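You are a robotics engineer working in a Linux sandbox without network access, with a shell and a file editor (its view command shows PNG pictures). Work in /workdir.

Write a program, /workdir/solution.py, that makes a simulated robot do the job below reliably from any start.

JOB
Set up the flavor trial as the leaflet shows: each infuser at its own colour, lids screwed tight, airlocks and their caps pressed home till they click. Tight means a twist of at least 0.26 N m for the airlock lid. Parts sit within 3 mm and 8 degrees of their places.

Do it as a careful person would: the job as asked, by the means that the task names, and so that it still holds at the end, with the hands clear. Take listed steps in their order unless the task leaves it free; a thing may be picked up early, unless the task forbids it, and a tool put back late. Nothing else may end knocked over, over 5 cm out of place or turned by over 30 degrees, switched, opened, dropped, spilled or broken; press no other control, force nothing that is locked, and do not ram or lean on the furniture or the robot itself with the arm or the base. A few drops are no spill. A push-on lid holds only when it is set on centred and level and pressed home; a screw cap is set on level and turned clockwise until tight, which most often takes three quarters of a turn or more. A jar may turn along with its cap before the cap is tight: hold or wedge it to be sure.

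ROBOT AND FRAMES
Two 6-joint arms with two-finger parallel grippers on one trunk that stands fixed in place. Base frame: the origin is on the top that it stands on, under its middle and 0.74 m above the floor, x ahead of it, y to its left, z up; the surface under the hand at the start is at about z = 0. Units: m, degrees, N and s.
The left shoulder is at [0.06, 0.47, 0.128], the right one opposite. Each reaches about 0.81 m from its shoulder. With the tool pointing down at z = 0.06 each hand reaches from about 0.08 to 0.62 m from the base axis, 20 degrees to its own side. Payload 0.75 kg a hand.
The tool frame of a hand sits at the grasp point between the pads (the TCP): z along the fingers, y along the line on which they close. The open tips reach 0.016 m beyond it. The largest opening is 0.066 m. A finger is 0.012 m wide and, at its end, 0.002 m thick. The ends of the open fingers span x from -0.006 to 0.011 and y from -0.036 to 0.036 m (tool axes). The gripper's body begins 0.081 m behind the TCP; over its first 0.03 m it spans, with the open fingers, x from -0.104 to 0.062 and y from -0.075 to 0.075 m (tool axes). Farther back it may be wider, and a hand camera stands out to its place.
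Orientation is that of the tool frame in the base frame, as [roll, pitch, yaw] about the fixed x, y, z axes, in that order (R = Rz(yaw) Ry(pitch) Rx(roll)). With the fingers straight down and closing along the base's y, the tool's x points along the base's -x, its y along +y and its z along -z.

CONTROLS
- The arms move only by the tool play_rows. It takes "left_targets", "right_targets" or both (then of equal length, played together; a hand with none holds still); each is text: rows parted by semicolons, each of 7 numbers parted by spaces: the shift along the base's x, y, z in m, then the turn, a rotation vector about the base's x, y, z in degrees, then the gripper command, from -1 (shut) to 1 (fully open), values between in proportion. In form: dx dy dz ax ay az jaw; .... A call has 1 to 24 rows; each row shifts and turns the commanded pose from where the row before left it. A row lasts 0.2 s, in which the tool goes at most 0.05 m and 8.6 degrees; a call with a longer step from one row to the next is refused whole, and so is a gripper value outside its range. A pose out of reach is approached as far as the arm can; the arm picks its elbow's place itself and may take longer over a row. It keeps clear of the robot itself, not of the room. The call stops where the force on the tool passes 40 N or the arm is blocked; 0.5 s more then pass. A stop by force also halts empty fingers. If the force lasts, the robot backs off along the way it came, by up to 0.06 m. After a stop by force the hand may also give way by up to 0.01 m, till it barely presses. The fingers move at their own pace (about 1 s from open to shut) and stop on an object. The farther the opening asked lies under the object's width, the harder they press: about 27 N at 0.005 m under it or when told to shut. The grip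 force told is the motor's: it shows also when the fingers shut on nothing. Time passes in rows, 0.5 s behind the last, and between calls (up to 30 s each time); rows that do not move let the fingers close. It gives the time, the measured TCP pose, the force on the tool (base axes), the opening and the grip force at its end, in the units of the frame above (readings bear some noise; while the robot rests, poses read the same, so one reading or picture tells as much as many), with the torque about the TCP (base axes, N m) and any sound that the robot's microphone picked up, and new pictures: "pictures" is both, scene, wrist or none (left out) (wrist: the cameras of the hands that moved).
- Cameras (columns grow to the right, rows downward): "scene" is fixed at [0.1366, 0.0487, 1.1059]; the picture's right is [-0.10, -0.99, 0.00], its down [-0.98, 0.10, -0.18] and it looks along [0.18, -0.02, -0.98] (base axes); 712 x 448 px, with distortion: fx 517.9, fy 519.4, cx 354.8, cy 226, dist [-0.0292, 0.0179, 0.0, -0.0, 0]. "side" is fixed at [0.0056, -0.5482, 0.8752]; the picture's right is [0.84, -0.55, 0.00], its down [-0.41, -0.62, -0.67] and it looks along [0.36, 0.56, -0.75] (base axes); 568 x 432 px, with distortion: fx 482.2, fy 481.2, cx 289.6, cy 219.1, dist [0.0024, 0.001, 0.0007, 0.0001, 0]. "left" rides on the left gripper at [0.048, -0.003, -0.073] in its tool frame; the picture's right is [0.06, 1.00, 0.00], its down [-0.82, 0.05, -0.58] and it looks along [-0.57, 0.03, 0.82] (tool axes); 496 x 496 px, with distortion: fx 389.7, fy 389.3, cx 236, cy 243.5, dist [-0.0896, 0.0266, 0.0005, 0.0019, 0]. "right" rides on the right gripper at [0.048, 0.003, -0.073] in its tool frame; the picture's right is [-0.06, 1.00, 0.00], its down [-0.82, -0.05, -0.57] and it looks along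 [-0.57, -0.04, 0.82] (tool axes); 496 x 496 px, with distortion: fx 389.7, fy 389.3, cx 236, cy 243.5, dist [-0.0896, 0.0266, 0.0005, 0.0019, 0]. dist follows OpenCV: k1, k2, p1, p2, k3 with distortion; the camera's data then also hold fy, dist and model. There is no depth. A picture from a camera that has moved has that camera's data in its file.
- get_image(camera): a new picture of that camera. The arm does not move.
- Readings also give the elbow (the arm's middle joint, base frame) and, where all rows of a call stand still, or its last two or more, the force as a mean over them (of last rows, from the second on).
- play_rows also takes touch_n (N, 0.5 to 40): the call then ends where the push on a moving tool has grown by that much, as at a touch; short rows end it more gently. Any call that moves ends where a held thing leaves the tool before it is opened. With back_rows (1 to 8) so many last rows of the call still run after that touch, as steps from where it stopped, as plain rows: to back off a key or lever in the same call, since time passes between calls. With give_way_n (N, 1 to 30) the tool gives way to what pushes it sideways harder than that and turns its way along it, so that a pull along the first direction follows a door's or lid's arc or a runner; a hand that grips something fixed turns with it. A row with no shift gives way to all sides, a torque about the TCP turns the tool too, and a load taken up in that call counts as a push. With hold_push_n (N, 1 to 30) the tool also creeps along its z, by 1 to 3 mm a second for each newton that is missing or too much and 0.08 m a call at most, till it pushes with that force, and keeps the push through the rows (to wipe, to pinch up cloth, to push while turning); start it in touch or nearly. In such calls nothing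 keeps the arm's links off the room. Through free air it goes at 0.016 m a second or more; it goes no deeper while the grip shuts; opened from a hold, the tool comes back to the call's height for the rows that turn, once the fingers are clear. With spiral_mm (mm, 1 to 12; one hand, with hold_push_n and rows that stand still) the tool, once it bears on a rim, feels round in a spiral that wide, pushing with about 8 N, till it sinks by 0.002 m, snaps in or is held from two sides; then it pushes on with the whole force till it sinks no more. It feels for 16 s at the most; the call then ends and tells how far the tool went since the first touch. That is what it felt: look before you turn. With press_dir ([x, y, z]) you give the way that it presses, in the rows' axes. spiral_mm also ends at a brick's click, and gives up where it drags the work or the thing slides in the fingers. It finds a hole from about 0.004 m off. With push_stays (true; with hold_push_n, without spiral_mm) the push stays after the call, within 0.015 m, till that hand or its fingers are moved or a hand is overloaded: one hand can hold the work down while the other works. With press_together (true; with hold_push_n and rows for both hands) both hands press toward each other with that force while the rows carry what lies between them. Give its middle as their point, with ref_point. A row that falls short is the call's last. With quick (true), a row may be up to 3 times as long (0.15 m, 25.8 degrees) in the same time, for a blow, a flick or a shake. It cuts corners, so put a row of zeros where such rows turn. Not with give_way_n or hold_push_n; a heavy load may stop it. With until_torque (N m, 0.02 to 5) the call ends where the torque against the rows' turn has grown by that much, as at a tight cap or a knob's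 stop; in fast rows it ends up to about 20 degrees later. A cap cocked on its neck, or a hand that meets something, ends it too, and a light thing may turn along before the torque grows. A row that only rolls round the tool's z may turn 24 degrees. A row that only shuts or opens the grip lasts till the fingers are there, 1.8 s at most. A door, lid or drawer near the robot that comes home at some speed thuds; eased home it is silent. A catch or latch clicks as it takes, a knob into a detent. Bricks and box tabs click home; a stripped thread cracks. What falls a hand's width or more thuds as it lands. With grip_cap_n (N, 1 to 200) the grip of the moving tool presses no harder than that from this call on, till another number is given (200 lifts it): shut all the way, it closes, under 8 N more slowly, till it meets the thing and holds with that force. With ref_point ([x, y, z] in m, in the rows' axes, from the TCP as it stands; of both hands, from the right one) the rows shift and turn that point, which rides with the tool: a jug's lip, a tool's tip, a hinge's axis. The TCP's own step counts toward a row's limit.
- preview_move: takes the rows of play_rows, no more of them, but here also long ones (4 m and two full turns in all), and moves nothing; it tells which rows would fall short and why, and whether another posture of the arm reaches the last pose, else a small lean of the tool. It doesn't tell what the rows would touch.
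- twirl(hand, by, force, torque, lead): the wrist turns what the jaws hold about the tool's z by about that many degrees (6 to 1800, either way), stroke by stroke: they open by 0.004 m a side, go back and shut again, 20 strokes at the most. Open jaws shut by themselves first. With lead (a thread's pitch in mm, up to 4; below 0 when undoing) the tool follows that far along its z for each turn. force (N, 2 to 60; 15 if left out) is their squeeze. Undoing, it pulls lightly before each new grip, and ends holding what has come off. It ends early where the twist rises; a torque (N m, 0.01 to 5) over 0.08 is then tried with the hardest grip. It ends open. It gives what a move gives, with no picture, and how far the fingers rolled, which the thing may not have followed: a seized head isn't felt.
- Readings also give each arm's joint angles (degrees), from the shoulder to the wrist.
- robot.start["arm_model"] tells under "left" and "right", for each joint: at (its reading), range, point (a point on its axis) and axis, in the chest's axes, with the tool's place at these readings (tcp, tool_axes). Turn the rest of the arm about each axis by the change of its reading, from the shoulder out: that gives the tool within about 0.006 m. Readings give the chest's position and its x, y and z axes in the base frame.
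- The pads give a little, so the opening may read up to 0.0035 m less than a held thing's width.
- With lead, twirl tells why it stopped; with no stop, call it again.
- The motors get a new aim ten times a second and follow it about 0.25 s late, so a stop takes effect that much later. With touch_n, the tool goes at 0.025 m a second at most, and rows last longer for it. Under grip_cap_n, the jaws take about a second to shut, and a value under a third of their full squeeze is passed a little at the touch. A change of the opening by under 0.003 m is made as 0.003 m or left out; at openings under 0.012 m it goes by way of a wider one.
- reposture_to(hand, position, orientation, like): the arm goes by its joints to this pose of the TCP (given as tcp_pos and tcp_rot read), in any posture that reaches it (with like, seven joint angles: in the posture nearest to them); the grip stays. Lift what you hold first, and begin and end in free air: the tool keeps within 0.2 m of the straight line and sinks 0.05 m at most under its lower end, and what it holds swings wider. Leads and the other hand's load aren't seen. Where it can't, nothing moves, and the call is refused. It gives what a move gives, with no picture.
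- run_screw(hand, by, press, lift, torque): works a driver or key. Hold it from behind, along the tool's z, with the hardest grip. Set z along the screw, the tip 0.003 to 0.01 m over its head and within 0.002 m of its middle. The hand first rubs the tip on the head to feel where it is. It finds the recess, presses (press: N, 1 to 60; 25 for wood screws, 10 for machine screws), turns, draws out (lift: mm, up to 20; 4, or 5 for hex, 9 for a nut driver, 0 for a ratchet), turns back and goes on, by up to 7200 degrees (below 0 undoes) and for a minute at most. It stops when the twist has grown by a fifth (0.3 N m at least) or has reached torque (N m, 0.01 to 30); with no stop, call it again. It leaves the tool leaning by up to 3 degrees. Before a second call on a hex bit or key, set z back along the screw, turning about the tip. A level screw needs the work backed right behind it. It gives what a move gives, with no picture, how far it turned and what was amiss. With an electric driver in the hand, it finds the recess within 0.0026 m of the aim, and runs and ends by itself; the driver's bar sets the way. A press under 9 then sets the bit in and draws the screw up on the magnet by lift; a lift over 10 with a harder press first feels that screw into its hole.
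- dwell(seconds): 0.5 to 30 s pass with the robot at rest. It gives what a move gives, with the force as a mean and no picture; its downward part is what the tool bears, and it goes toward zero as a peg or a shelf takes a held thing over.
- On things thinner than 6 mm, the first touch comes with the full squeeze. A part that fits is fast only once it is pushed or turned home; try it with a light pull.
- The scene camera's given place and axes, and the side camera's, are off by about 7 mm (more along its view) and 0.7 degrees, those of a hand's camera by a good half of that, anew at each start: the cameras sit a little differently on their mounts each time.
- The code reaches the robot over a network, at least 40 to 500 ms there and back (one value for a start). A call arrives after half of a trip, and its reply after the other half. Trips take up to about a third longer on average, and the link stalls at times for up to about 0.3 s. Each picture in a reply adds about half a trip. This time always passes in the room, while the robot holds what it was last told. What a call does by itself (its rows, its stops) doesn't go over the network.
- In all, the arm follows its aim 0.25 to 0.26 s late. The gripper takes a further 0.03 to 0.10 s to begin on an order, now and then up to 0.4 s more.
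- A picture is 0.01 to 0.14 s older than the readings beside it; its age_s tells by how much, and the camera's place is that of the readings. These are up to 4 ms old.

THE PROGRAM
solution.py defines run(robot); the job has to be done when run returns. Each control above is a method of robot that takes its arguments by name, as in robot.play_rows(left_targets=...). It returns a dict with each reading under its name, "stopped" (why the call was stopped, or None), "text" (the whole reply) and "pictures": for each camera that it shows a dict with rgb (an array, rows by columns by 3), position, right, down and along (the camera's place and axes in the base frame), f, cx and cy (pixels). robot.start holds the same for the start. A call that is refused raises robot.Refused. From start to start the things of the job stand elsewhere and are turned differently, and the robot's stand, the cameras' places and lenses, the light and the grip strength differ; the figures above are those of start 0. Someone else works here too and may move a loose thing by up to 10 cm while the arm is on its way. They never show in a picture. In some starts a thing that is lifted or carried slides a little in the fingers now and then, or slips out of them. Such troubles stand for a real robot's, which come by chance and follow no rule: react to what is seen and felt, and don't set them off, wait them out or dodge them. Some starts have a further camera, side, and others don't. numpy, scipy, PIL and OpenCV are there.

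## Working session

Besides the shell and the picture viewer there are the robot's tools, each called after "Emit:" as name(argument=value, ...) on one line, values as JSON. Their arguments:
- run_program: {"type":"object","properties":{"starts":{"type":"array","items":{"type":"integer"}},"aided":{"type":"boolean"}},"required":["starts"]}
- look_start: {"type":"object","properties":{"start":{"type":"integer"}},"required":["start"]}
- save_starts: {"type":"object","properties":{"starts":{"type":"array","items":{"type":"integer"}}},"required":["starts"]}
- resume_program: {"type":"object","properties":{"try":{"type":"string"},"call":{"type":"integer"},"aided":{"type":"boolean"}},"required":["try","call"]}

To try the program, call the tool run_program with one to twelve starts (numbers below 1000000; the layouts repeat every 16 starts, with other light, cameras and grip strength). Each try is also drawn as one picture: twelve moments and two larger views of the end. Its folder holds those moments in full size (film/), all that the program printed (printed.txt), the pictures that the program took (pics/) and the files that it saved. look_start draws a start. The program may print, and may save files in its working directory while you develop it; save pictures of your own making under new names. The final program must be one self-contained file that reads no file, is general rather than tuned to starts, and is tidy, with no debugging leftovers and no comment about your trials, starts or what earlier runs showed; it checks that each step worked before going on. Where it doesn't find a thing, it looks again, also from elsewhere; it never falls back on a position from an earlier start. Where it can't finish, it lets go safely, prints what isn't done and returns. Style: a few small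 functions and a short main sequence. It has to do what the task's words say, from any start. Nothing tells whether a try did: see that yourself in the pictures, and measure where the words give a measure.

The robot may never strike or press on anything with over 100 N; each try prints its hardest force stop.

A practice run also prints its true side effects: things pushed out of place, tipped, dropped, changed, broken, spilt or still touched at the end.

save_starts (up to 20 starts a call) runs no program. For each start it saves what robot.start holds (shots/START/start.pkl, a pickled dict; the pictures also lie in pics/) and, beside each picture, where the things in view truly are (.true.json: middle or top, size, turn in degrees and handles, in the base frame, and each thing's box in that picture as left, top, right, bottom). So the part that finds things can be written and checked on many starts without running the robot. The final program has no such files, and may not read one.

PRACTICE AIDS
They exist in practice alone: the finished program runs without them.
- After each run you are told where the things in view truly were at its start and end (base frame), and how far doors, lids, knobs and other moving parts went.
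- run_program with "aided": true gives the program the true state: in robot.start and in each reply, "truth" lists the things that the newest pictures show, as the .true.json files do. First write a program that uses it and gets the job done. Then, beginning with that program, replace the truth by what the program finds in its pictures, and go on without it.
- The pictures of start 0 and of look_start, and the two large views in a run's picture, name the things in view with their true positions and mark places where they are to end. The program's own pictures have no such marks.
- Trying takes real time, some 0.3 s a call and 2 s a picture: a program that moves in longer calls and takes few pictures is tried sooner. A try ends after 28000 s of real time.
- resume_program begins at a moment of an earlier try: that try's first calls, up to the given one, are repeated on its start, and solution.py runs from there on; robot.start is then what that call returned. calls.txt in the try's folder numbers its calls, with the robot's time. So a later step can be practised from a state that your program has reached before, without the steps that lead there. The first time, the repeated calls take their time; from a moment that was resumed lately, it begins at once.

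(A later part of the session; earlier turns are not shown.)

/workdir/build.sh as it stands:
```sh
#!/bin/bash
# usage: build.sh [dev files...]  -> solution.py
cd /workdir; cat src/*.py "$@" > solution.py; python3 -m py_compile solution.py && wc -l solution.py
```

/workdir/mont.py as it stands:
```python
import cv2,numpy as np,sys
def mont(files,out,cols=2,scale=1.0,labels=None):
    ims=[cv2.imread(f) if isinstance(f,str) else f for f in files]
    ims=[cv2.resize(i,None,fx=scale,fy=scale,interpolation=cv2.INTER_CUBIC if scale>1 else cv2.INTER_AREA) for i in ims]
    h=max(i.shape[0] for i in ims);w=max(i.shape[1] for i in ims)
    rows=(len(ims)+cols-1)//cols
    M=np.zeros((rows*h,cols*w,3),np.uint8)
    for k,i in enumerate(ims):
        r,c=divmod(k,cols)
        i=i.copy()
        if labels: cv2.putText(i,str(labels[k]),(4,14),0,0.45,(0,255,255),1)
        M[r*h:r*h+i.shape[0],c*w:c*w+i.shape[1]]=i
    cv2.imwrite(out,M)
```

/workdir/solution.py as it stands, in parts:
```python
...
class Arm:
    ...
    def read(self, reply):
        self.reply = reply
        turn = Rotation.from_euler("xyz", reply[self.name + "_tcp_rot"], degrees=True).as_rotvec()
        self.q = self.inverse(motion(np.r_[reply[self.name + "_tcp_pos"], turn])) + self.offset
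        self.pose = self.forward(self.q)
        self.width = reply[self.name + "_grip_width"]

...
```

```bash
cd /workdir && cat src/45_plan.py src/50_skills.py
```

```text
# ---------------------------------------------------------------- choosing how to take and put

STANDOFF = 0.055
TURNS = DEG * np.arange(0, 360, 10)
# How far the hand may lean from a part's axis (degrees), and what that costs.
STANDING_TILTS = {0: 0, -12: 0.2, 12: 0.4, -24: 1, 24: 1.5, -36: 3, 36: 3.5, 46: 6}
LYING_TILTS = {-42: 0, -55: 1, -70: 3, 55: 4, 70: 6, -90: 6, 90: 7, -110: 8, 110: 8, -130: 9, 130: 9}
DETOUR = 6.0
PEEKS = MM * np.array(list(product(range(-130, 60, 10), range(0, 80, 10), (18, 30, 42))))


@dataclass
class Move:
    cost: float
    part: Thing
    slot: int
    arm: Arm = None
    take: np.ndarray = None    # the tool's pose at the part
    opening: float = WIDEST
    direct: bool = False       # whether it goes straight to its slot, without a stop on the table


def grasp_of(kind, tilt, hold):
    """The tool's pose in the frame of a part that it holds."""
    return shift(z=hold) @ leaning(0, tilt * DEG) @ shift(-PAD, 0, -kind.depth)


def opening_for(kind, gap=0.008):
    return min(2 * (kind.radius + gap), WIDEST)


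def peek_pose(kind, grasp):
    """A near pose of the tool, in the frame of the part when home, from which its camera sees past the held part to its place."""
    def pixels(points):
        p = apply(inv(grasp @ CAMERA), points)
        return 50 + 83 * p[..., :2] / p[..., 2:]

    way, sight = PEEKS[norm(PEEKS).argmin()], np.ones((100, 100), np.uint8)
    if kind in GOES_ON:
        for shape in (kind.outline(), *apply(grasp, finger_outlines(2 * kind.radius))):
            cv2.fillConvexPoly(sight, cv2.convexHull(pixels(shape).astype(np.int32)), 0)
        seen = sample(sight, pixels(ring(GOES_ON[kind].radius, 0)[::2, :3] - PEEKS[:, None])).mean(1)
        way = PEEKS[np.argmin(norm(PEEKS) - 0.2 * seen)]
    return shift(*way) @ shift(z=kind.entry - kind.seat) @ grasp


def work_cost(bench, arm, poses, opening, solids, bound=np.inf):
    """What it costs to be at each of these poses: strain of the arm and want of room."""
    cost = max(arm.strain(pose) for pose in poses)
    if cost >= bound:
        return np.inf
    balls = [arm.balls(pose, opening) for pose in poses]
    lowest = min(points[:, 2].min() for points, _ in balls)
    return cost + excess(-min(bench.room(each, solids, -0.009) for each in balls), -0.012, 0.004) + excess(-lowest, 0, 0.002)


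def best_turn(bench, arm, poses_at, opening, solids, turns=TURNS):
    """The cheapest turn about a part's axis, and its cost. Staying as the hand is now has a small advantage."""
    best = np.inf, None
    for turn in turns:
        poses = poses_at(turn)
        change = min(angle_between(poses[0], arm.pose) / (8 * DEG), 1) * 0.8 + 0.2 * abs(arm.inverse(poses[0])[5]) / np.pi
        best = min(best, (change + work_cost(bench, arm, poses, opening, solids, best[0] - change), turn), key=lambda option: option[0])
    return best


def plan(bench, part, slot, direct=False):
    """The best way to take a part that is meant for a slot, or (slot None) for a better place on the table."""
    kind, moves = part.kind, [Move(np.inf, part, slot)]
    around_part, around_place = bench.solids([part, *bench.stack(part.slot)]), bench.solids([part, *bench.stack(slot)])
    standing, upside_down = part.pose[2, 2] > 0.9, part.pose[2, 2] < -0.9
    for (tilt, awkward), arm in product((STANDING_TILTS if standing else LYING_TILTS).items(), bench.arms):
        grasp = grasp_of(kind, tilt, kind.height / 2 if upside_down else kind.hold)
        if awkward > min(move.cost for move in moves):
            continue
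        takes = []
        for opening, cramped in {opening_for(kind, 0.0045): 1.5, opening_for(kind): 0}.items():
            cost, turn = best_turn(bench, arm, lambda t: [part.pose @ spin(t) @ grasp @ shift(z=-z) for z in (0, STANDOFF / 2, STANDOFF)], opening, around_part)
            takes.append((cost + cramped + awkward, opening, turn))
        cost, opening, turn = min(takes)
        if cost < np.inf:
            take = part.pose @ spin(turn) @ grasp
            if slot is not None and not upside_down:
                moves.append(Move(cost + plan_put(bench, arm, kind, grasp, slot, around_place)[0], part, slot, arm, take, opening, True))
            if not direct and not (standing and kind is THERMOMETER):
                moves.append(Move(cost - 0.7 * awkward + DETOUR + 1, part, slot, arm, take, opening))
    return min(moves, key=lambda move: move.cost)


def plan_put(bench, arm, kind, grasp, slot, solids):
    tool = shift(z=kind.release - kind.seat) @ grasp
    poses = np.array([tool, tool @ shift(z=-STANDOFF), peek_pose(kind, grasp)])
    return best_turn(bench, arm, lambda t: bench.place(kind, slot) @ spin(t) @ poses, opening_for(kind), solids)


def plan_stop(bench, arm):
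    """Where and how to put the held part down so that it is easy to take on to the holder: the part's pose."""
    part, kind, solids = arm.held, arm.held.kind, bench.solids()
    spots = np.array([(x, y, 0.02) for x in np.arange(0.1, 0.52, 0.02) for y in np.arange(-0.24, 0.25, 0.02)])
    rooms = np.array([min(bench.room((p[None], np.zeros(1)), solids, -1), 0.075) - 0.1 * abs(p[1]) for p in spots])
    options = []
    for _ in range(4):
        at = spots[rooms.argmax()]
        rooms[norm(spots - at) < 0.06] = -1
        for tilt, heading in [(0, 0)] * (0 in kind.tilts) + [(90, heading) for heading in TURNS[::3]]:
            rest = resting(kind, shift(*at[:2]) @ spin(heading), tilt)
            cost, turn = best_turn(bench, arm, lambda t: [rest @ spin(t) @ arm.grasp @ shift(z=-z) for z in (0, STANDOFF)],
                                   opening_for(kind), solids, TURNS[::18] if tilt else TURNS)
            if cost < min([40, *(option[0] for option in options)]):
                onward = plan(bench.foresee(kind), Thing(kind, part.look, rest), WELL if kind is THERMOMETER else 1, direct=True)
                options.append((cost + min(onward.cost, 40), rest @ spin(turn)))
    if not options:
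        raise Mishap(f"there is no room to put the {kind.name} down")
    return min(options, key=lambda option: option[0])[1]


def next_move(bench, kind):
    """Pairs the loose parts of a kind with their slots, and gives the easiest of these moves."""
    loose = sorted((part for part in bench.parts if part.kind is kind and part.slot is None), key=lambda part: part.middle()[1, 3])
    free = [slot for slot in ([WELL] if kind is THERMOMETER else range(WELL)) if all(part.kind is not kind for part in bench.stack(slot))]
    slots = [bench.tags.index(part.look) for part in loose] if kind is INFUSER else sorted(free, key=lambda slot: bench.place(kind, slot)[1, 3])
    move = min((plan(bench, part, slot) for part, slot in zip(loose, slots)), key=lambda move: move.cost - (move.slot == 1))
    if move.arm is None:
        raise Mishap(f"the {kind.name} is out of reach")
    return move


# ---------------------------------------------------------------- taking and putting

def pick_up(bench, move):
    """Looks at the part from close by till the plan holds, closes on it and checks the grip. Gives the final plan."""
    part, kind = move.part, move.part.kind
    for _ in range(4):
        arm = move.arm
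        arm.opening = move.opening
        bench.travel(arm, move.take @ shift(z=-STANDOFF))
        if not bench.examine(arm.view(), part):
            raise Mishap(f"the {kind.name} is not where it was")
        move = plan(bench, part, move.slot)
        if move.arm is arm and apart(arm.pose, move.take @ shift(z=-STANDOFF)) < 0.015 and angle_between(arm.pose, move.take) < 12 * DEG:
            break
    else:
        raise Mishap(f"no way to take the {kind.name} was found")
    arm.opening, seen = move.opening, part.middle()
    line_up(arm, move.take @ shift(z=kind.hold + kind.depth - kind.height - 0.02), 1.2 * MM)
    if not bench.examine(arm.view(), part, 3) or apart(part.middle(), seen) > 0.004:
        raise Mishap(f"the {kind.name} has moved")
    reach_in(arm, shift(*(part.middle() - seen)[:3, 3]) @ move.take)
    arm.grip(0)
    arm.held, arm.grasp, part.slot = part, squared(inv(part.pose) @ arm.pose), None
    check_grip(arm)
    return move


def line_up(arm, pose, within=0.7 * MM):
    """Brings the tool exactly to a pose close by."""
    arm.aim = arm.q
    arm.go(arm.line(shift(z=0.006) @ pose))
    arm.settle(pose, within)


def reach_in(arm, pose):
    """Brings the open fingers round a part."""
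    arm.go(arm.line(pose, 0.01))
    if 0.003 < (inv(arm.pose) @ pose)[2, 3] < 0.008:
        arm.aim = arm.q
        arm.go(arm.line(pose, 0.01))
    if (inv(arm.pose) @ pose)[2, 3] > 0.004:
        arm.blocked()


def untwisted(grasp):
    """The same grasp with the round part turned about its axis so that the fingers close along its y."""
    return spin(np.pi / 2 - bearing(grasp[:3, 1])) @ grasp


def squared(grasp):
    """The grasp that the pads make of it: they bring the part to their middle, with its axis across their line."""
    grasp = untwisted(grasp)
    return shift(grasp[0, 3], 0, grasp[2, 3]) @ pitch(np.arctan2(grasp[0, 2], grasp[2, 2]))


def holding(arm):
    return 1.4 * arm.held.kind.radius < arm.width < 2 * arm.held.kind.radius + 0.002


def check_grip(arm):
    if not holding(arm):
        raise Mishap(f"the {arm.held.kind.name} is not between the fingers as it should be")


def see_held(arm, view):
    """Measures how the part lies in the fingers. Tells whether it is seen there."""
    part, kind = arm.held, HELD_BODY if arm.held.kind is BODY else arm.held.kind
    check_grip(arm)
    grasp = squared(arm.grasp)
    for slide in (2, 6):
        found = fit(view, kind.edges, arm.pose @ inv(grasp), spread(slide, 0.7, slide, 0.7, 1.5 * slide, 0.01), apply(grasp, [PAD, 0, kind.depth]))
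        if found.match > kind.least:
            part.pose, arm.grasp = found.pose, untwisted(inv(found.pose) @ arm.pose)
            return True
    return False


def see_place(bench, view, kind, slot):
    """Measures where a part of this kind has to go: its pose when it is home."""
    seated = [part for part in bench.parts if part.slot is not None]
    at = np.array([*SLOTS[slot], HOLDER.height])
    found = fit(view.without(seated), HOLDER.edges, bench.holder.pose, spread(3, 3, 1.5, 0.2, 0.2, 0.7), at)
    place = shift(*apply(found.pose, [*SLOTS[slot], kind.seat]))
    if found.match < HOLDER.least or found.seen < 0.07:
        place = bench.place(kind, slot)
        if kind not in GOES_ON:
            raise Mishap("the holder is not where it was")
    else:
        bench.holder.pose = shift(*found.pose[:2, 3]) @ spin(bearing(found.pose[:3, 0]))
    if kind not in GOES_ON:
        return place
    base = next(part for part in bench.stack(slot) if part.kind is GOES_ON[kind])
    found = see_in_stack(view, base.kind, shift(z=base.kind.seat - kind.seat) @ place, 0.8)
    if found is None:
        raise Mishap(f"the {base.kind.name} is not seen in its place")
    base.pose = found.pose
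    return shift(z=kind.seat - kind.entry) @ shift(*apply(found.pose, [0, 0, kind.entry - base.kind.seat]))


def see_in_stack(view, kind, pose, rise):
    """Fits a part of a stack, which may have rocked in its pocket. Gives None if it is not there."""
    shape = MOUNTED_BODY if kind is BODY else kind
    found = fit(view, shape.edges, pose, spread(1.5, 1.5, rise, 1.5, 1.5, 0.01), UP * (0.03 - kind.seat))
    return found if found.match > shape.least and found.seen > 0.2 else None


def put_in(bench, arm, slot):
    """Lines the held part up with its place by sight and lowers it; where it meets a rim, it is lifted and lined up again."""
    part, kind = arm.held, arm.held.kind
    turn = plan_put(bench, arm, kind, squared(arm.grasp), slot, bench.solids(bench.stack(slot)))[1]
    low_enough = min(kind.release + 0.008, 0.6 * kind.entry + 0.4 * kind.release)
    for aside in MM * np.array([(0, 0), (0, 0), (1.3, 0), (-1.3, 0), (0, 1.3), (0, -1.3)]):
        bench.travel(arm, bench.place(kind, slot) @ spin(turn) @ peek_pose(kind, arm.grasp))
        view = arm.view()
        if not see_held(arm, view):
            raise Mishap(f"the {kind.name} is not seen in the fingers")
        seat = see_place(bench, view.without([part], 5), kind, slot)
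        lower(arm, seat @ spin(turn) @ shift(*aside) @ arm.grasp, kind)
        if see_held(arm, arm.view()) and apply(inv(seat) @ part.pose, ring(kind.radius, kind.seat)[:, :3])[:, 2].max() < low_enough:
            break
    else:
        raise Mishap(f"the {kind.name} does not go in")
    part.slot, part.pose = slot, seat
    let_go(arm)
    check_seat(arm.view(), part)
    part.done = arm.clicked or kind not in FASTENINGS


def lower(arm, seated, kind):
    """Takes the held part down through the entry of its place in short steps, till it is there or rests on something."""
    def at(height):
        return shift(z=height - kind.seat) @ seated

    arm.clicked = False
    line_up(arm, at(kind.entry + 0.005))
    end = kind.release - 0.002
    for height in np.linspace(kind.entry, end, int((kind.entry - end) / 0.005) + 2):
        arm.go(arm.line(at(height), 0.003))
        if (arm.pose - at(height))[2, 3] > 0.004:
            break


def let_go(arm):
    """Eases off, opens and draws back along the fingers."""
    part, arm.held = arm.held, None
    arm.play([arm.q])
    arm.grip(opening_for(part.kind))
    if part.kind is LID and part.slot is not None:
        come_off_lid(arm)
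    arm.go(arm.line(arm.pose @ shift(z=-STANDOFF)))


def come_off_lid(arm):
    """A lid may cling to one of the open pads and would be lifted with it. Sliding the fingers down a little frees it."""
    aside = 0
    for _ in range(4):
        arm.go(arm.line(shift(z=-0.003) @ arm.forward(arm.aim) @ shift(y=aside / 2)))
        found = fit(arm.view(), LID.edges, shift(z=0.003) @ arm.pose @ inv(squared(arm.grasp)), spread(2, 2.5, 3, 2, 2, 0.01))
        aside = apply(inv(arm.pose) @ found.pose, UP * LID.hold)[1]
        if abs(aside) < 0.0033:
            break


def check_seat(view, part):
    kind, seat = part.kind, part.pose
    found = see_in_stack(view, kind, *((shift(z=0.003) @ seat, 3) if kind is LID else (seat, 1.2)))
    if found is None:
        part.slot = part.pose = None
        raise Mishap(f"the {kind.name} did not stay in its place")
    part.pose = found.pose


def set_down(bench, arm):
    """Puts the held part on the table."""
    part, rest = arm.held, plan_stop(bench, arm)
    bench.travel(arm, shift(z=0.025) @ rest @ arm.grasp)
    see_held(arm, arm.view())
    line_up(arm, shift(z=0.01) @ rest @ arm.grasp, 0.002)
    arm.go(arm.line(shift(z=-0.001) @ rest @ arm.grasp, 0.004))
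    part.pose = rest
    let_go(arm)


# ---------------------------------------------------------------- screwing and pressing

TIGHT = 0.3    # N m beyond the friction of wrist and thread; the job asks for 0.26


def stand_over(bench, part, grasp, opening, roll=None):
    """Brings an upright hand over a part of a stack and looks at it. Gives the arm and the part's pose, taken as upright."""
    solids, place = bench.solids(bench.stack(part.slot)), bench.place(part.kind, part.slot)
    options = [(*best_turn(bench, arm, lambda t: [place @ spin(t) @ grasp], opening, solids), arm) for arm in bench.arms]
    _, turn, arm = min(options, key=lambda option: option[0] + 10 * option[2].span(place @ grasp))
    if roll is not None:
        turn += arm.sign * arm.inverse(place @ spin(turn) @ grasp)[5] - roll
    arm.opening = max(opening, 0.05)
    bench.travel(arm, arm.raised(place @ spin(turn) @ grasp, place[2, 3] + part.kind.height + 0.04))
    part.pose = place
    check_seat(arm.view(), part)
    return arm, shift(*apply(part.pose, UP * grasp[2, 3])) @ shift(z=-grasp[2, 3]) @ spin(turn)


def screw_down(bench, lid):
    """Runs the lid down its thread in long strokes. To tighten it, the jar is leant till it wedges in its pocket."""
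    grasp, running = shift(z=0.018) @ leaning(0), []
    for finishing in (False, False, True, False, True):
        arm, pose = stand_over(bench, lid, grasp, WIDEST, -155 * DEG)
        line_up(arm, shift(z=0.02) @ pose @ grasp, 1.2 * MM)
        reach_in(arm, pose @ grasp)
        arm.grip(0, 200 if finishing else 20)
        arm.held, arm.grasp = lid, grasp
        check_grip(arm)
        if finishing:
            lid.done = tighten(arm, pose, bench.holder.pose[:3, 1], np.median(running[:5])) > TIGHT
        else:
            running += [twist(arm, pose, 61 * DEG) for _ in range(5)]
        let_go(arm)
        if lid.done:
            return
    raise Mishap("the lid does not get tight")


def tighten(arm, centre, axis, friction):
    """Leans the stack about an axis, step by step, while turning its lid, and sets it upright again. Gives the largest twist."""
    most = 0
    for lean in np.arange(4.5, 9.1, 0.75) * DEG:
        most = max(most, twist(arm, centre, 7 * DEG, lean * axis) - friction)
        if most > 1.3 * TIGHT:
            break
    twist(arm, centre, 7 * DEG)
    return most


def twist(arm, centre, angle, lean=np.zeros(3)):
    """Turns the held lid clockwise, bearing on it lightly, with its stack leant by a rotation vector. Gives the wrist's torque."""
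    upright = shift(*centre[:2, 3], arm.pose[2, 3]) @ leaning(bearing(-arm.forward(arm.aim)[:3, 0]) - angle)
    q = arm.inverse(motion(np.r_[0, 0, 0, lean], np.r_[centre[:2, 3], 0.02]) @ upright) + arm.leaning_on(5 * -UP)
    arm.go([np.r_[q[:5], roll] for roll in np.linspace(arm.aim[5], q[5], int(angle / (6.5 * DEG)) + 2)[1:]])
    return -arm.pose[:3, 2] @ arm.reply[arm.name + "_moment"]


def press_home(bench, part):
    """Presses straight down, harder and harder, till the part snaps in. A body takes the fingers as a wedge in its mouth."""
    opening, sunk = (0.014, 0.01) if part.kind is BODY else (0.012, 0)
    grasp = shift(z=part.kind.height - sunk) @ leaning(0) @ shift(-PAD, 0, -0.015)
    arm, pose = stand_over(bench, part, grasp, opening)
    arm.opening, arm.clicked = opening, False
    line_up(arm, shift(z=sunk + 0.005) @ pose @ grasp)
    arm.go(arm.line(shift(z=0.001) @ pose @ grasp, 0.004))
    for force in range(8, 50, 5):
        q = arm.inverse(shift(z=(arm.pose - pose @ grasp)[2, 3]) @ pose @ grasp)
        if arm.play([q + arm.leaning_on(force * -UP)] * 2) or arm.clicked:
            break
    part.done = arm.clicked
    arm.play([arm.q])
    arm.go(arm.line(shift(z=sunk + 0.02) @ arm.pose))
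    if not part.done:
        raise Mishap(f"the {part.kind.name} did not click")


FASTENINGS = {LID: screw_down, BODY: press_home, CAP: press_home}
```

```bash
cd /workdir && cat src/90_main.py dev/log.py; cat dev/lib.py
```

```text
# ---------------------------------------------------------------- the job

def prepare(bench):
    """Learns where the things and the hands are."""
    bench.survey()
    calibrate(bench)
    bench.rack.pose = None
    bench.survey()


def locate(bench, part):
    """Has a closer look at a part where the fixed camera leaves a doubt."""
    if part.kind is THERMOMETER:
        bench.find_thermometer()
    elif part.pose is not None and (part.kind is BODY or part.likeness < 0.4):
        bench.inspect(part, part.pose)
    if part.pose is None:
        bench.search(part)


def clear_away(bench, part):
    """Moves a part aside if it would be hard to get at once the stacks have grown beside it."""
    if part.pose is None:
        bench.search(part)
    later = plan(bench.foresee(part.kind), part, 1).cost
    if later > 12 and later > (move := plan(bench, part, None)).cost + 1:
        set_down(bench, pick_up(bench, move).arm)


def advance(bench, kind):
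    """Does the next thing that is left to do for the parts of a kind."""
    parts = [part for part in bench.parts if part.kind is kind and not part.done]
    for part in parts:
        if part.slot is not None:
            return FASTENINGS[kind](bench, part)
        if part.pose is None:
            locate(bench, part)
    if parts:
        move = pick_up(bench, next_move(bench, kind))
        put_in(bench, move.arm, move.slot) if move.direct else set_down(bench, move.arm)


def recover(bench):
    """Frees the hands after a mishap, and sees whether the holder is still in its place."""
    for arm in bench.arms:
        part = arm.held
        if part and part.slot is None and holding(arm):
            put_in(bench, arm, WELL) if part.kind is THERMOMETER else set_down(bench, arm)
        elif part:
            if part.slot is None:
                part.pose = None
            let_go(arm)
        elif not arm.parked:
            arm.play([arm.q])
            arm.play(arm.line(arm.pose @ shift(z=-0.03)))
    bench.check_holder()


def persist(step, bench, *details):
    """Does a step, again and again till it works. Gives up when too much has gone wrong."""
    for attempt in range(8):
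        try:
            if attempt:
                recover(bench)
            return step(bench, *details)
        except (Mishap, bench.robot.Refused) as mishap:
            print("Trying again:", mishap)
    raise Mishap("too much went wrong")


def run(robot):
    bench = Bench(robot)
    try:
        persist(prepare, bench)
        for part in bench.parts[::-1]:
            persist(locate, bench, part)
        for part in bench.parts:
            if part.kind in (LID, BODY, BELL, CAP):
                persist(clear_away, bench, part)
        for kind in ORDER:
            while not all(part.done for part in bench.parts if part.kind is kind):
                persist(advance, bench, kind)
        print("The flavor trial is set up.")
    except Mishap:
        print("Not done:", ", ".join(part.kind.name for part in bench.parts if not part.done))
    for arm in bench.arms:
        bench.park(arm)


# ======================= dev layer (never in the final program)
import pickle as _pk, os as _os, time as _time, traceback as _tb, json as _json, sys as _sys
np.set_printoptions(suppress=True, precision=1, linewidth=220)
class _D: n = 0; truth = []; fits = []; ov = {}; robot = None; t = 0; bench = None; log = None
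_CFG = _json.load(open('/workdir/dev/cfg.json'))
def say(*a):
    if _D.log is None: _D.log = open('dev.txt', 'w')
    print('[%d]' % _D.n, *a, file=_D.log, flush=True)
class Recorder:
    def __init__(s, robot): s._r = robot; s.start = robot.start; s.Refused = robot.Refused
    def __getattr__(s, name):
        f = getattr(s._r, name)
        def g(**kw):
            o = f(**kw); _D.n += 1; _D.t = o.get('t', _D.t)
            if o.get('truth'): _D.truth = o['truth']
            for p in (o.get('pictures') or {}).values(): p['n'] = _D.n
            h = [l for l in o['text'].splitlines() if l.startswith('heard')]
            if h: say('   HEARD', h)
            if o.get('stopped'): say('   STOPPED', o['stopped'][:150])
            if _D.bench is not None and name != 'get_image':
                nm = 'left' if 'left_targets' in kw or kw.get('hand') == 'left' else 'right'; P = np.array(o[nm + '_tcp_pos']); fr = _sys._getframe(1); ch = []
                while fr and len(ch) < 4: ch.append(fr.f_code.co_name); fr = fr.f_back; ch = [c for c in ch if c not in ('play', '_play2', 'go', 'g')]
                T = sorted((t for t in _D.truth if norm(np.array(t['centre'][:2]) - P[:2]) < .05), key=lambda t: -t['centre'][2])[:3]
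                if not hasattr(_D, 'cl'): _D.cl = open('calls.log', 'w')
                print(_D.n, nm[0], '<'.join(ch[:2]), (P * 1000).round(1), 'F', np.array(o[nm + '_ft_force']), 'w %.1f' % (o[nm + '_grip_width'] * 1000), *['%s%s/%s/%.0f' % (t['name'].split()[-1][:3], [round(v * 1000) for v in t['centre']], t['tilt'], t['yaw']) for t in T], file=_D.cl, flush=True)
            return o
        return g
def _true(name, at):
    T = [t for t in _D.truth if name.split()[-1] in t['name'] and ('holder' in name) == ('holder' in t['name'])]
    return min(T, key=lambda t: norm(np.array(t['centre']) - at), default=None)
_fit = fit
def fit(view, edges_for, pose, sigma, pivot=np.zeros(3), draws=4000):
    f = _fit(view, edges_for, pose, sigma, pivot, draws); kind = getattr(edges_for, '__self__', None); n = view.picture.get('n', 0); who = _sys._getframe(1).f_code.co_name
    if who in ('refit', 'see_in_stack', '<genexpr>'): who = _sys._getframe(2).f_code.co_name
    if n not in _D.ov: _D.ov = {n: view.rgb[..., ::-1].copy()}; _os.makedirs('ov', exist_ok=True); _pk.dump(dict(view.picture, rgb=cv2.imencode('.png', view.rgb)[1]), open('ov/%04d.pic' % n, 'wb'))
    uv, _, seen = view.lay(edges_for((inv(f.pose) @ view.pose)[:3, 3]), f.pose); im = _D.ov[n]
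    for p, s in zip(uv, seen):
        if abs(p).max() < 5000: cv2.circle(im, (int(round(p[0])), int(round(p[1]))), 1, ((0, 255, 0) if f.match > getattr(kind, 'least', .3) else (0, 0, 255)) if s else (128, 128, 128), -1)
    cv2.imwrite('ov/%04d.jpg' % n, im[::-1, ::-1] if im.shape[0] == im.shape[1] else im)
    txt = ''; t = None
    if kind is not None:
        c = apply(f.pose, [0, 0, kind.height / 2]); t = _true(kind.name, c)
        txt = 'moved %s' % ((c - apply(pose, [0, 0, kind.height / 2])) * 1000) + (' tilt %.1f' % (np.arccos(min(f.pose[2, 2], 1)) / DEG))
        if t and norm(c - t['centre']) < .05: txt += ' | err %s tilt %s' % ((c - t['centre']) * 1000, t['tilt'])
    _D.fits.append(dict(n=n, who=who, kind=getattr(kind, 'name', None), cam=view.pose, open=cv2.imencode('.png', view.open)[1], prior=pose, sigma=sigma, pivot=pivot, pose=f.pose, match=f.match, truth=t))
    if who != '<genexpr>' or f.match > .45 or kind is THERMOMETER: say('  fit', who, getattr(kind, 'name', 'fingers').split()[-1], '%.2f/%.2f' % (f.match, f.seen), txt)
    return f
def _wrap(name, before=None, after=None):
    f = globals()[name]
    def g(*a, **k):
        if before: say(name, before(*a, **k))
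        r = f(*a, **k)
        if after: say(name, '->', after(r, *a, **k))
        return r
    globals()[name] = g
    for k in FASTENINGS:
        if FASTENINGS[k] is f: FASTENINGS[k] = g
def _mv(m):
    if m.arm is None: return 'none'
    g = untwisted(inv(m.part.pose) @ m.take)
    return '%s %s slot %s tilt %.0f head %.0f open %.0f cost %.1f turn %s at %s' % (m.part.kind.name, m.arm.name, m.slot, np.arctan2(g[0, 2], -g[2, 2]) / DEG, bearing(-m.take[:3, 0]) / DEG, m.opening * 1000, m.cost, m.direct, m.part.middle()[:3, 3] * 1000)
def _T(at):
    L = _true('lid', at); J = _true('jar', at - [0, 0, .05]); H = _true('holder', at)
    if not (L and J and H): return ''
    return '| lid %s/%s rel %.0f jar %.0f holder %s %.0f' % ([round(v * 1000) for v in L['centre']], L['tilt'], (L['yaw'] - J['yaw']) % 360, J['yaw'], [round(v * 1000) for v in H['centre'][:2]], H['yaw'])
def _st(a): r = a.reply; return 'F %s Mz %.2f w %.1f g %.0f' % (np.array(r[a.name + '_ft_force']), r[a.name + '_moment'][2], a.width * 1000, r[a.name + '_gripper_force'])
_wrap('pick_up', lambda b, m: _mv(m), lambda r, b, m: _mv(r) + ' ' + _st(r.arm) + ' grasp off %s' % ((inv(r.arm.grasp) @ shift(z=r.part.kind.hold))[:3, 3] * 1000))
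_wrap('reach_in', None, lambda r, a, p: '%s %s' % ((inv(p) @ a.pose)[:3, 3] * 1000, _st(a)))
_wrap('lower', None, lambda r, a, s, k: '%s %s' % (r, ' '.join(_D.trace[-12:])))
_wrap('twist', None, lambda r, a, c, an, l=np.zeros(3): '%.2f lean %.1f q6 %.0f off %s z %.1f %s %s' % (r, norm(l) / DEG, a.sign * a.q[5] / DEG, (a.pose - c)[:2, 3] * 1000, a.pose[2, 3] * 1000, _st(a), _T(c[:3, 3])))
for _n in ('screw_down', 'press_home'): _wrap(_n, lambda b, p: '%s slot %s' % (p.kind.name, p.slot))
_wrap('spot', None, lambda r, v, t, *a: '%s %.2f %s%s' % (t.kind.name, r[0], r[1][:2, 3] * 1000, ' fallen' if a and a[0] else ''))
_wrap('set_down', lambda b, a: a.held.kind.name)
_play = Arm.play; _D.trace = []
def _play2(s, path, **kw):
    r = _play(s, path, **kw); who = _sys._getframe(1).f_code.co_name; who2 = _sys._getframe(2).f_code.co_name if who == 'go' else who
    e = (s.pose - s.forward(path[-1]))[:3, 3] * 1000
    if who2 == 'line_up': _D.trace = []
    if who2 == 'settle' and _sys._getframe(4).f_code.co_name == 'lower': _D.trace.append('s(%.1f,%.1f,%.1f)' % tuple(e))
    if who2 == 'lower':
        _D.trace.append('%.0f(%.1f,%.1f,%.1f|%.0f)' % (_sys._getframe(2).f_locals['height'] * 1000, *e, s.reply[s.name + '_ft_force'][2]))
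    if who2 == 'press_home': L = _sys._getframe(2 if who == 'go' else 1).f_locals; say('   press', L.get('force'), (s.pose - L['pose'] @ L['grasp'])[:3, 3] * 1000, _st(s))
    return r
Arm.play = _play2
def _dump(bench):
    rs = bench.robot; bench.robot = None
    for a in bench.arms: a.robot = None
    keep = [a.reply for a in bench.arms]
    for a in bench.arms: a.reply = {k: v for k, v in a.reply.items() if k != 'pictures'}
    st = dict(arms=[dict(vars(a)) for a in bench.arms], bench={k: v for k, v in vars(bench).items() if k not in ('arms', 'parts', 'holder', 'rack', 'thermometer', 'misses')},
              things=[{k: v for k, v in vars(t).items() if k != 'kind'} for t in [bench.holder, bench.rack, *bench.parts]])
    st['bench']['clutter'] = bench.clutter.astype(np.float16)
    st['bench']['bare'] = (dict(bench.bare.picture, rgb=cv2.imencode('.png', bench.bare.rgb)[1]), bench.bare.pose, cv2.imencode('.png', bench.bare.open)[1])
    _os.makedirs('st', exist_ok=True); _pk.dump(st, open('st/%d.pkl' % _D.n, 'wb'))
    bench.robot = rs
    for a, r in zip(bench.arms, keep): a.robot = rs; a.reply = r
def _step(f):
    def g(bench, *a):
        if f.__name__ == 'advance':
            _dump(bench); say('=== advance', a[0].name, 't %.0f' % _D.t)
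            if a[0].name == _CFG.get('stop_at'): raise KeyboardInterrupt
        elif f.__name__ in ('locate', 'clear_away') and getattr(_D, 'resumed', 0) and _sys._getframe(1).f_code.co_name == 'persist': return
        elif f.__name__ == 'recover': say('=== recover')
        try: f(bench, *a)
        except (Mishap, bench.robot.Refused) as m:
            if _sys._getframe(1).f_code.co_name == 'persist':
                say('!!! MISHAP', m); _D.mishaps = getattr(_D, 'mishaps', 0) + 1
                if _D.mishaps >= _CFG.get('mishaps', 3): raise KeyboardInterrupt
            raise
    return g
_prepare = prepare
def prepare(bench):
    _D.bench = bench
    if bench.robot.start.get('t', 0) < 1 : return _prepare(bench)
    _D.resumed = 1
    run_dir, _D.n = _CFG['resume']; st = _pk.load(open('/workdir/runs/%s/st/%d.pkl' % (run_dir, _D.n), 'rb'))
    for a, d in zip(bench.arms, st['arms']): vars(a).update(d, robot=bench.robot)
    vars(bench).update(st['bench'], robot=bench.robot); bench.clutter = bench.clutter.astype(np.float32)
    p, c, o = bench.bare; bench.bare = View(dict(p, rgb=cv2.imdecode(p['rgb'], 1)), c); bench.bare.open = cv2.imdecode(o, 0)
    for t, d in zip([bench.holder, bench.rack, *bench.parts], st['things']): vars(t).update(d)
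advance, locate, clear_away, recover, prepare = map(_step, (advance, locate, clear_away, recover, prepare))
_init = Arm.__init__
def _init2(s, robot, name):
    if robot.start.get('t', 0) >= 1 or 'arm_model' not in robot.start:
        class R: start = _pk.load(open('/workdir/shots/0/start.pkl', 'rb'))
        _init(s, R, name); s.robot = robot
    else: _init(s, robot, name)
Arm.__init__ = _init2
_run = run
def run(robot):
    t0 = _time.time()
    try: _run(Recorder(robot))
    except KeyboardInterrupt: pass
    except Exception: say(_tb.format_exc()); print(_tb.format_exc()[-900:])
    finally:
        _pk.dump(_D.fits, open('fits.pkl', 'wb')); say('END t %.0f real %.0f cpu %.0f mem %.0f' % (_D.t, _time.time() - t0, _time.process_time(), __import__('resource').getrusage(0).ru_maxrss / 1e3))
import glob,pickle,json,sys
exec(''.join(open(f).read() for f in sorted(glob.glob('/workdir/src/*.py'))))
np.set_printoptions(suppress=True, precision=1, linewidth=220)
def load_fits(run):
    d=sorted(glob.glob(f'/workdir/runs/{run}*'))[0]; F=pickle.load(open(d+'/fits.pkl','rb'))
    for f in F: f['dir']=d
    return F
def view_of(f):
    p=pickle.load(open('%s/ov/%04d.pic'%(f['dir'],f['n']),'rb')); p['rgb']=cv2.imdecode(p['rgb'],1)
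    v=View(p,f['cam']); v.open=cv2.imdecode(f['open'],0); return v
def draw(v,edges_for,pose,col=(0,255,0),im=None):
    im=v.rgb[...,::-1].copy() if im is None else im
    uv,_,seen=v.lay(edges_for((inv(pose)@v.pose)[:3,3]),pose)
    for p,s in zip(uv,seen):
        if abs(p).max()<5000: cv2.circle(im,(int(round(p[0])),int(round(p[1]))),1,col if s else (128,128,128),-1)
    return im
class _R: pass
def bench_at(run, call):
    d=sorted(glob.glob(f'/workdir/runs/{run}*'))[0]; st=pickle.load(open(f'{d}/st/{call}.pkl','rb'))
    r=_R(); r.start=pickle.load(open('/workdir/shots/0/start.pkl','rb')); b=Bench(r)
    for a,x in zip(b.arms,st['arms']): vars(a).update(x,robot=r)
    vars(b).update(st['bench'],robot=r); b.clutter=b.clutter.astype(np.float32)
    for t,x in zip([b.holder,b.rack,*b.parts],st['things']): vars(t).update(x)
    return b
def pic_of(run,n):
    d=sorted(glob.glob(f'/workdir/runs/{run}*'))[0]; p=pickle.load(open('%s/ov/%04d.pic'%(d,n),'rb')); p['rgb']=cv2.imdecode(p['rgb'],1); return p
def load_drops(run='039'):
    D=[]
    for f in sorted(glob.glob(f'/workdir/runs/{run}_start*/drops.pkl')):
        for d in pickle.load(open(f,'rb')): d['s']=int(f.split('start')[1].split('/')[0]); D.append(d)
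    return D
def kept(p):
    v=View(dict(p,rgb=cv2.imdecode(p['rgb'],1)),p['cam']); v.open=cv2.imdecode(p['open'],0); return v
KINDS={k.name:k for k in (HOLDER,RACK,*ORDER)}
sys.path.insert(0,'/workdir')
from mont import mont
def crop(im,c,r): c=np.array(c).astype(int)+400; return cv2.copyMakeBorder(im,400,400,400,400,0)[c[1]-r:c[1]+r,c[0]-r:c[0]+r].copy()
```

```bash
cd /workdir && ./build.sh && python3 - <<'E'
import ast,builtins,symtable
src=open('solution.py').read()
top=symtable.symtable(src,'s','exec')
g={s.get_name() for s in top.get_symbols() if s.is_assigned() or s.is_imported() or s.is_namespace()}
used=set()
def walk(t):
    for s in t.get_symbols():
        if s.is_referenced() and (s.is_global() or t is top):
            used.add(s.get_name())
            if s.get_name() not in g and not hasattr(builtins,s.get_name()): print('undefined',s.get_name(),t.get_name())
    for c in t.get_children(): walk(c)
walk(top); print('unused',g-used)
E
ls runs | tail -20; ls runs/038*/st | head -40 | tr '\n' ' '; ./build.sh dev/log.py
```

```text
1361 solution.py
unused {'run'}
036_start35
036_start36
036_start39
036_start40
036_start43
037_start32
037_start33
037_start34
037_start35
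037_start36
037_start39
037_start40
037_start43
038_start43
039_start32
039_start33
039_start35
039_start36
039_start38
039_start45
1499 solution.pyls: cannot access 'runs/038*/st': No such file or directory
```

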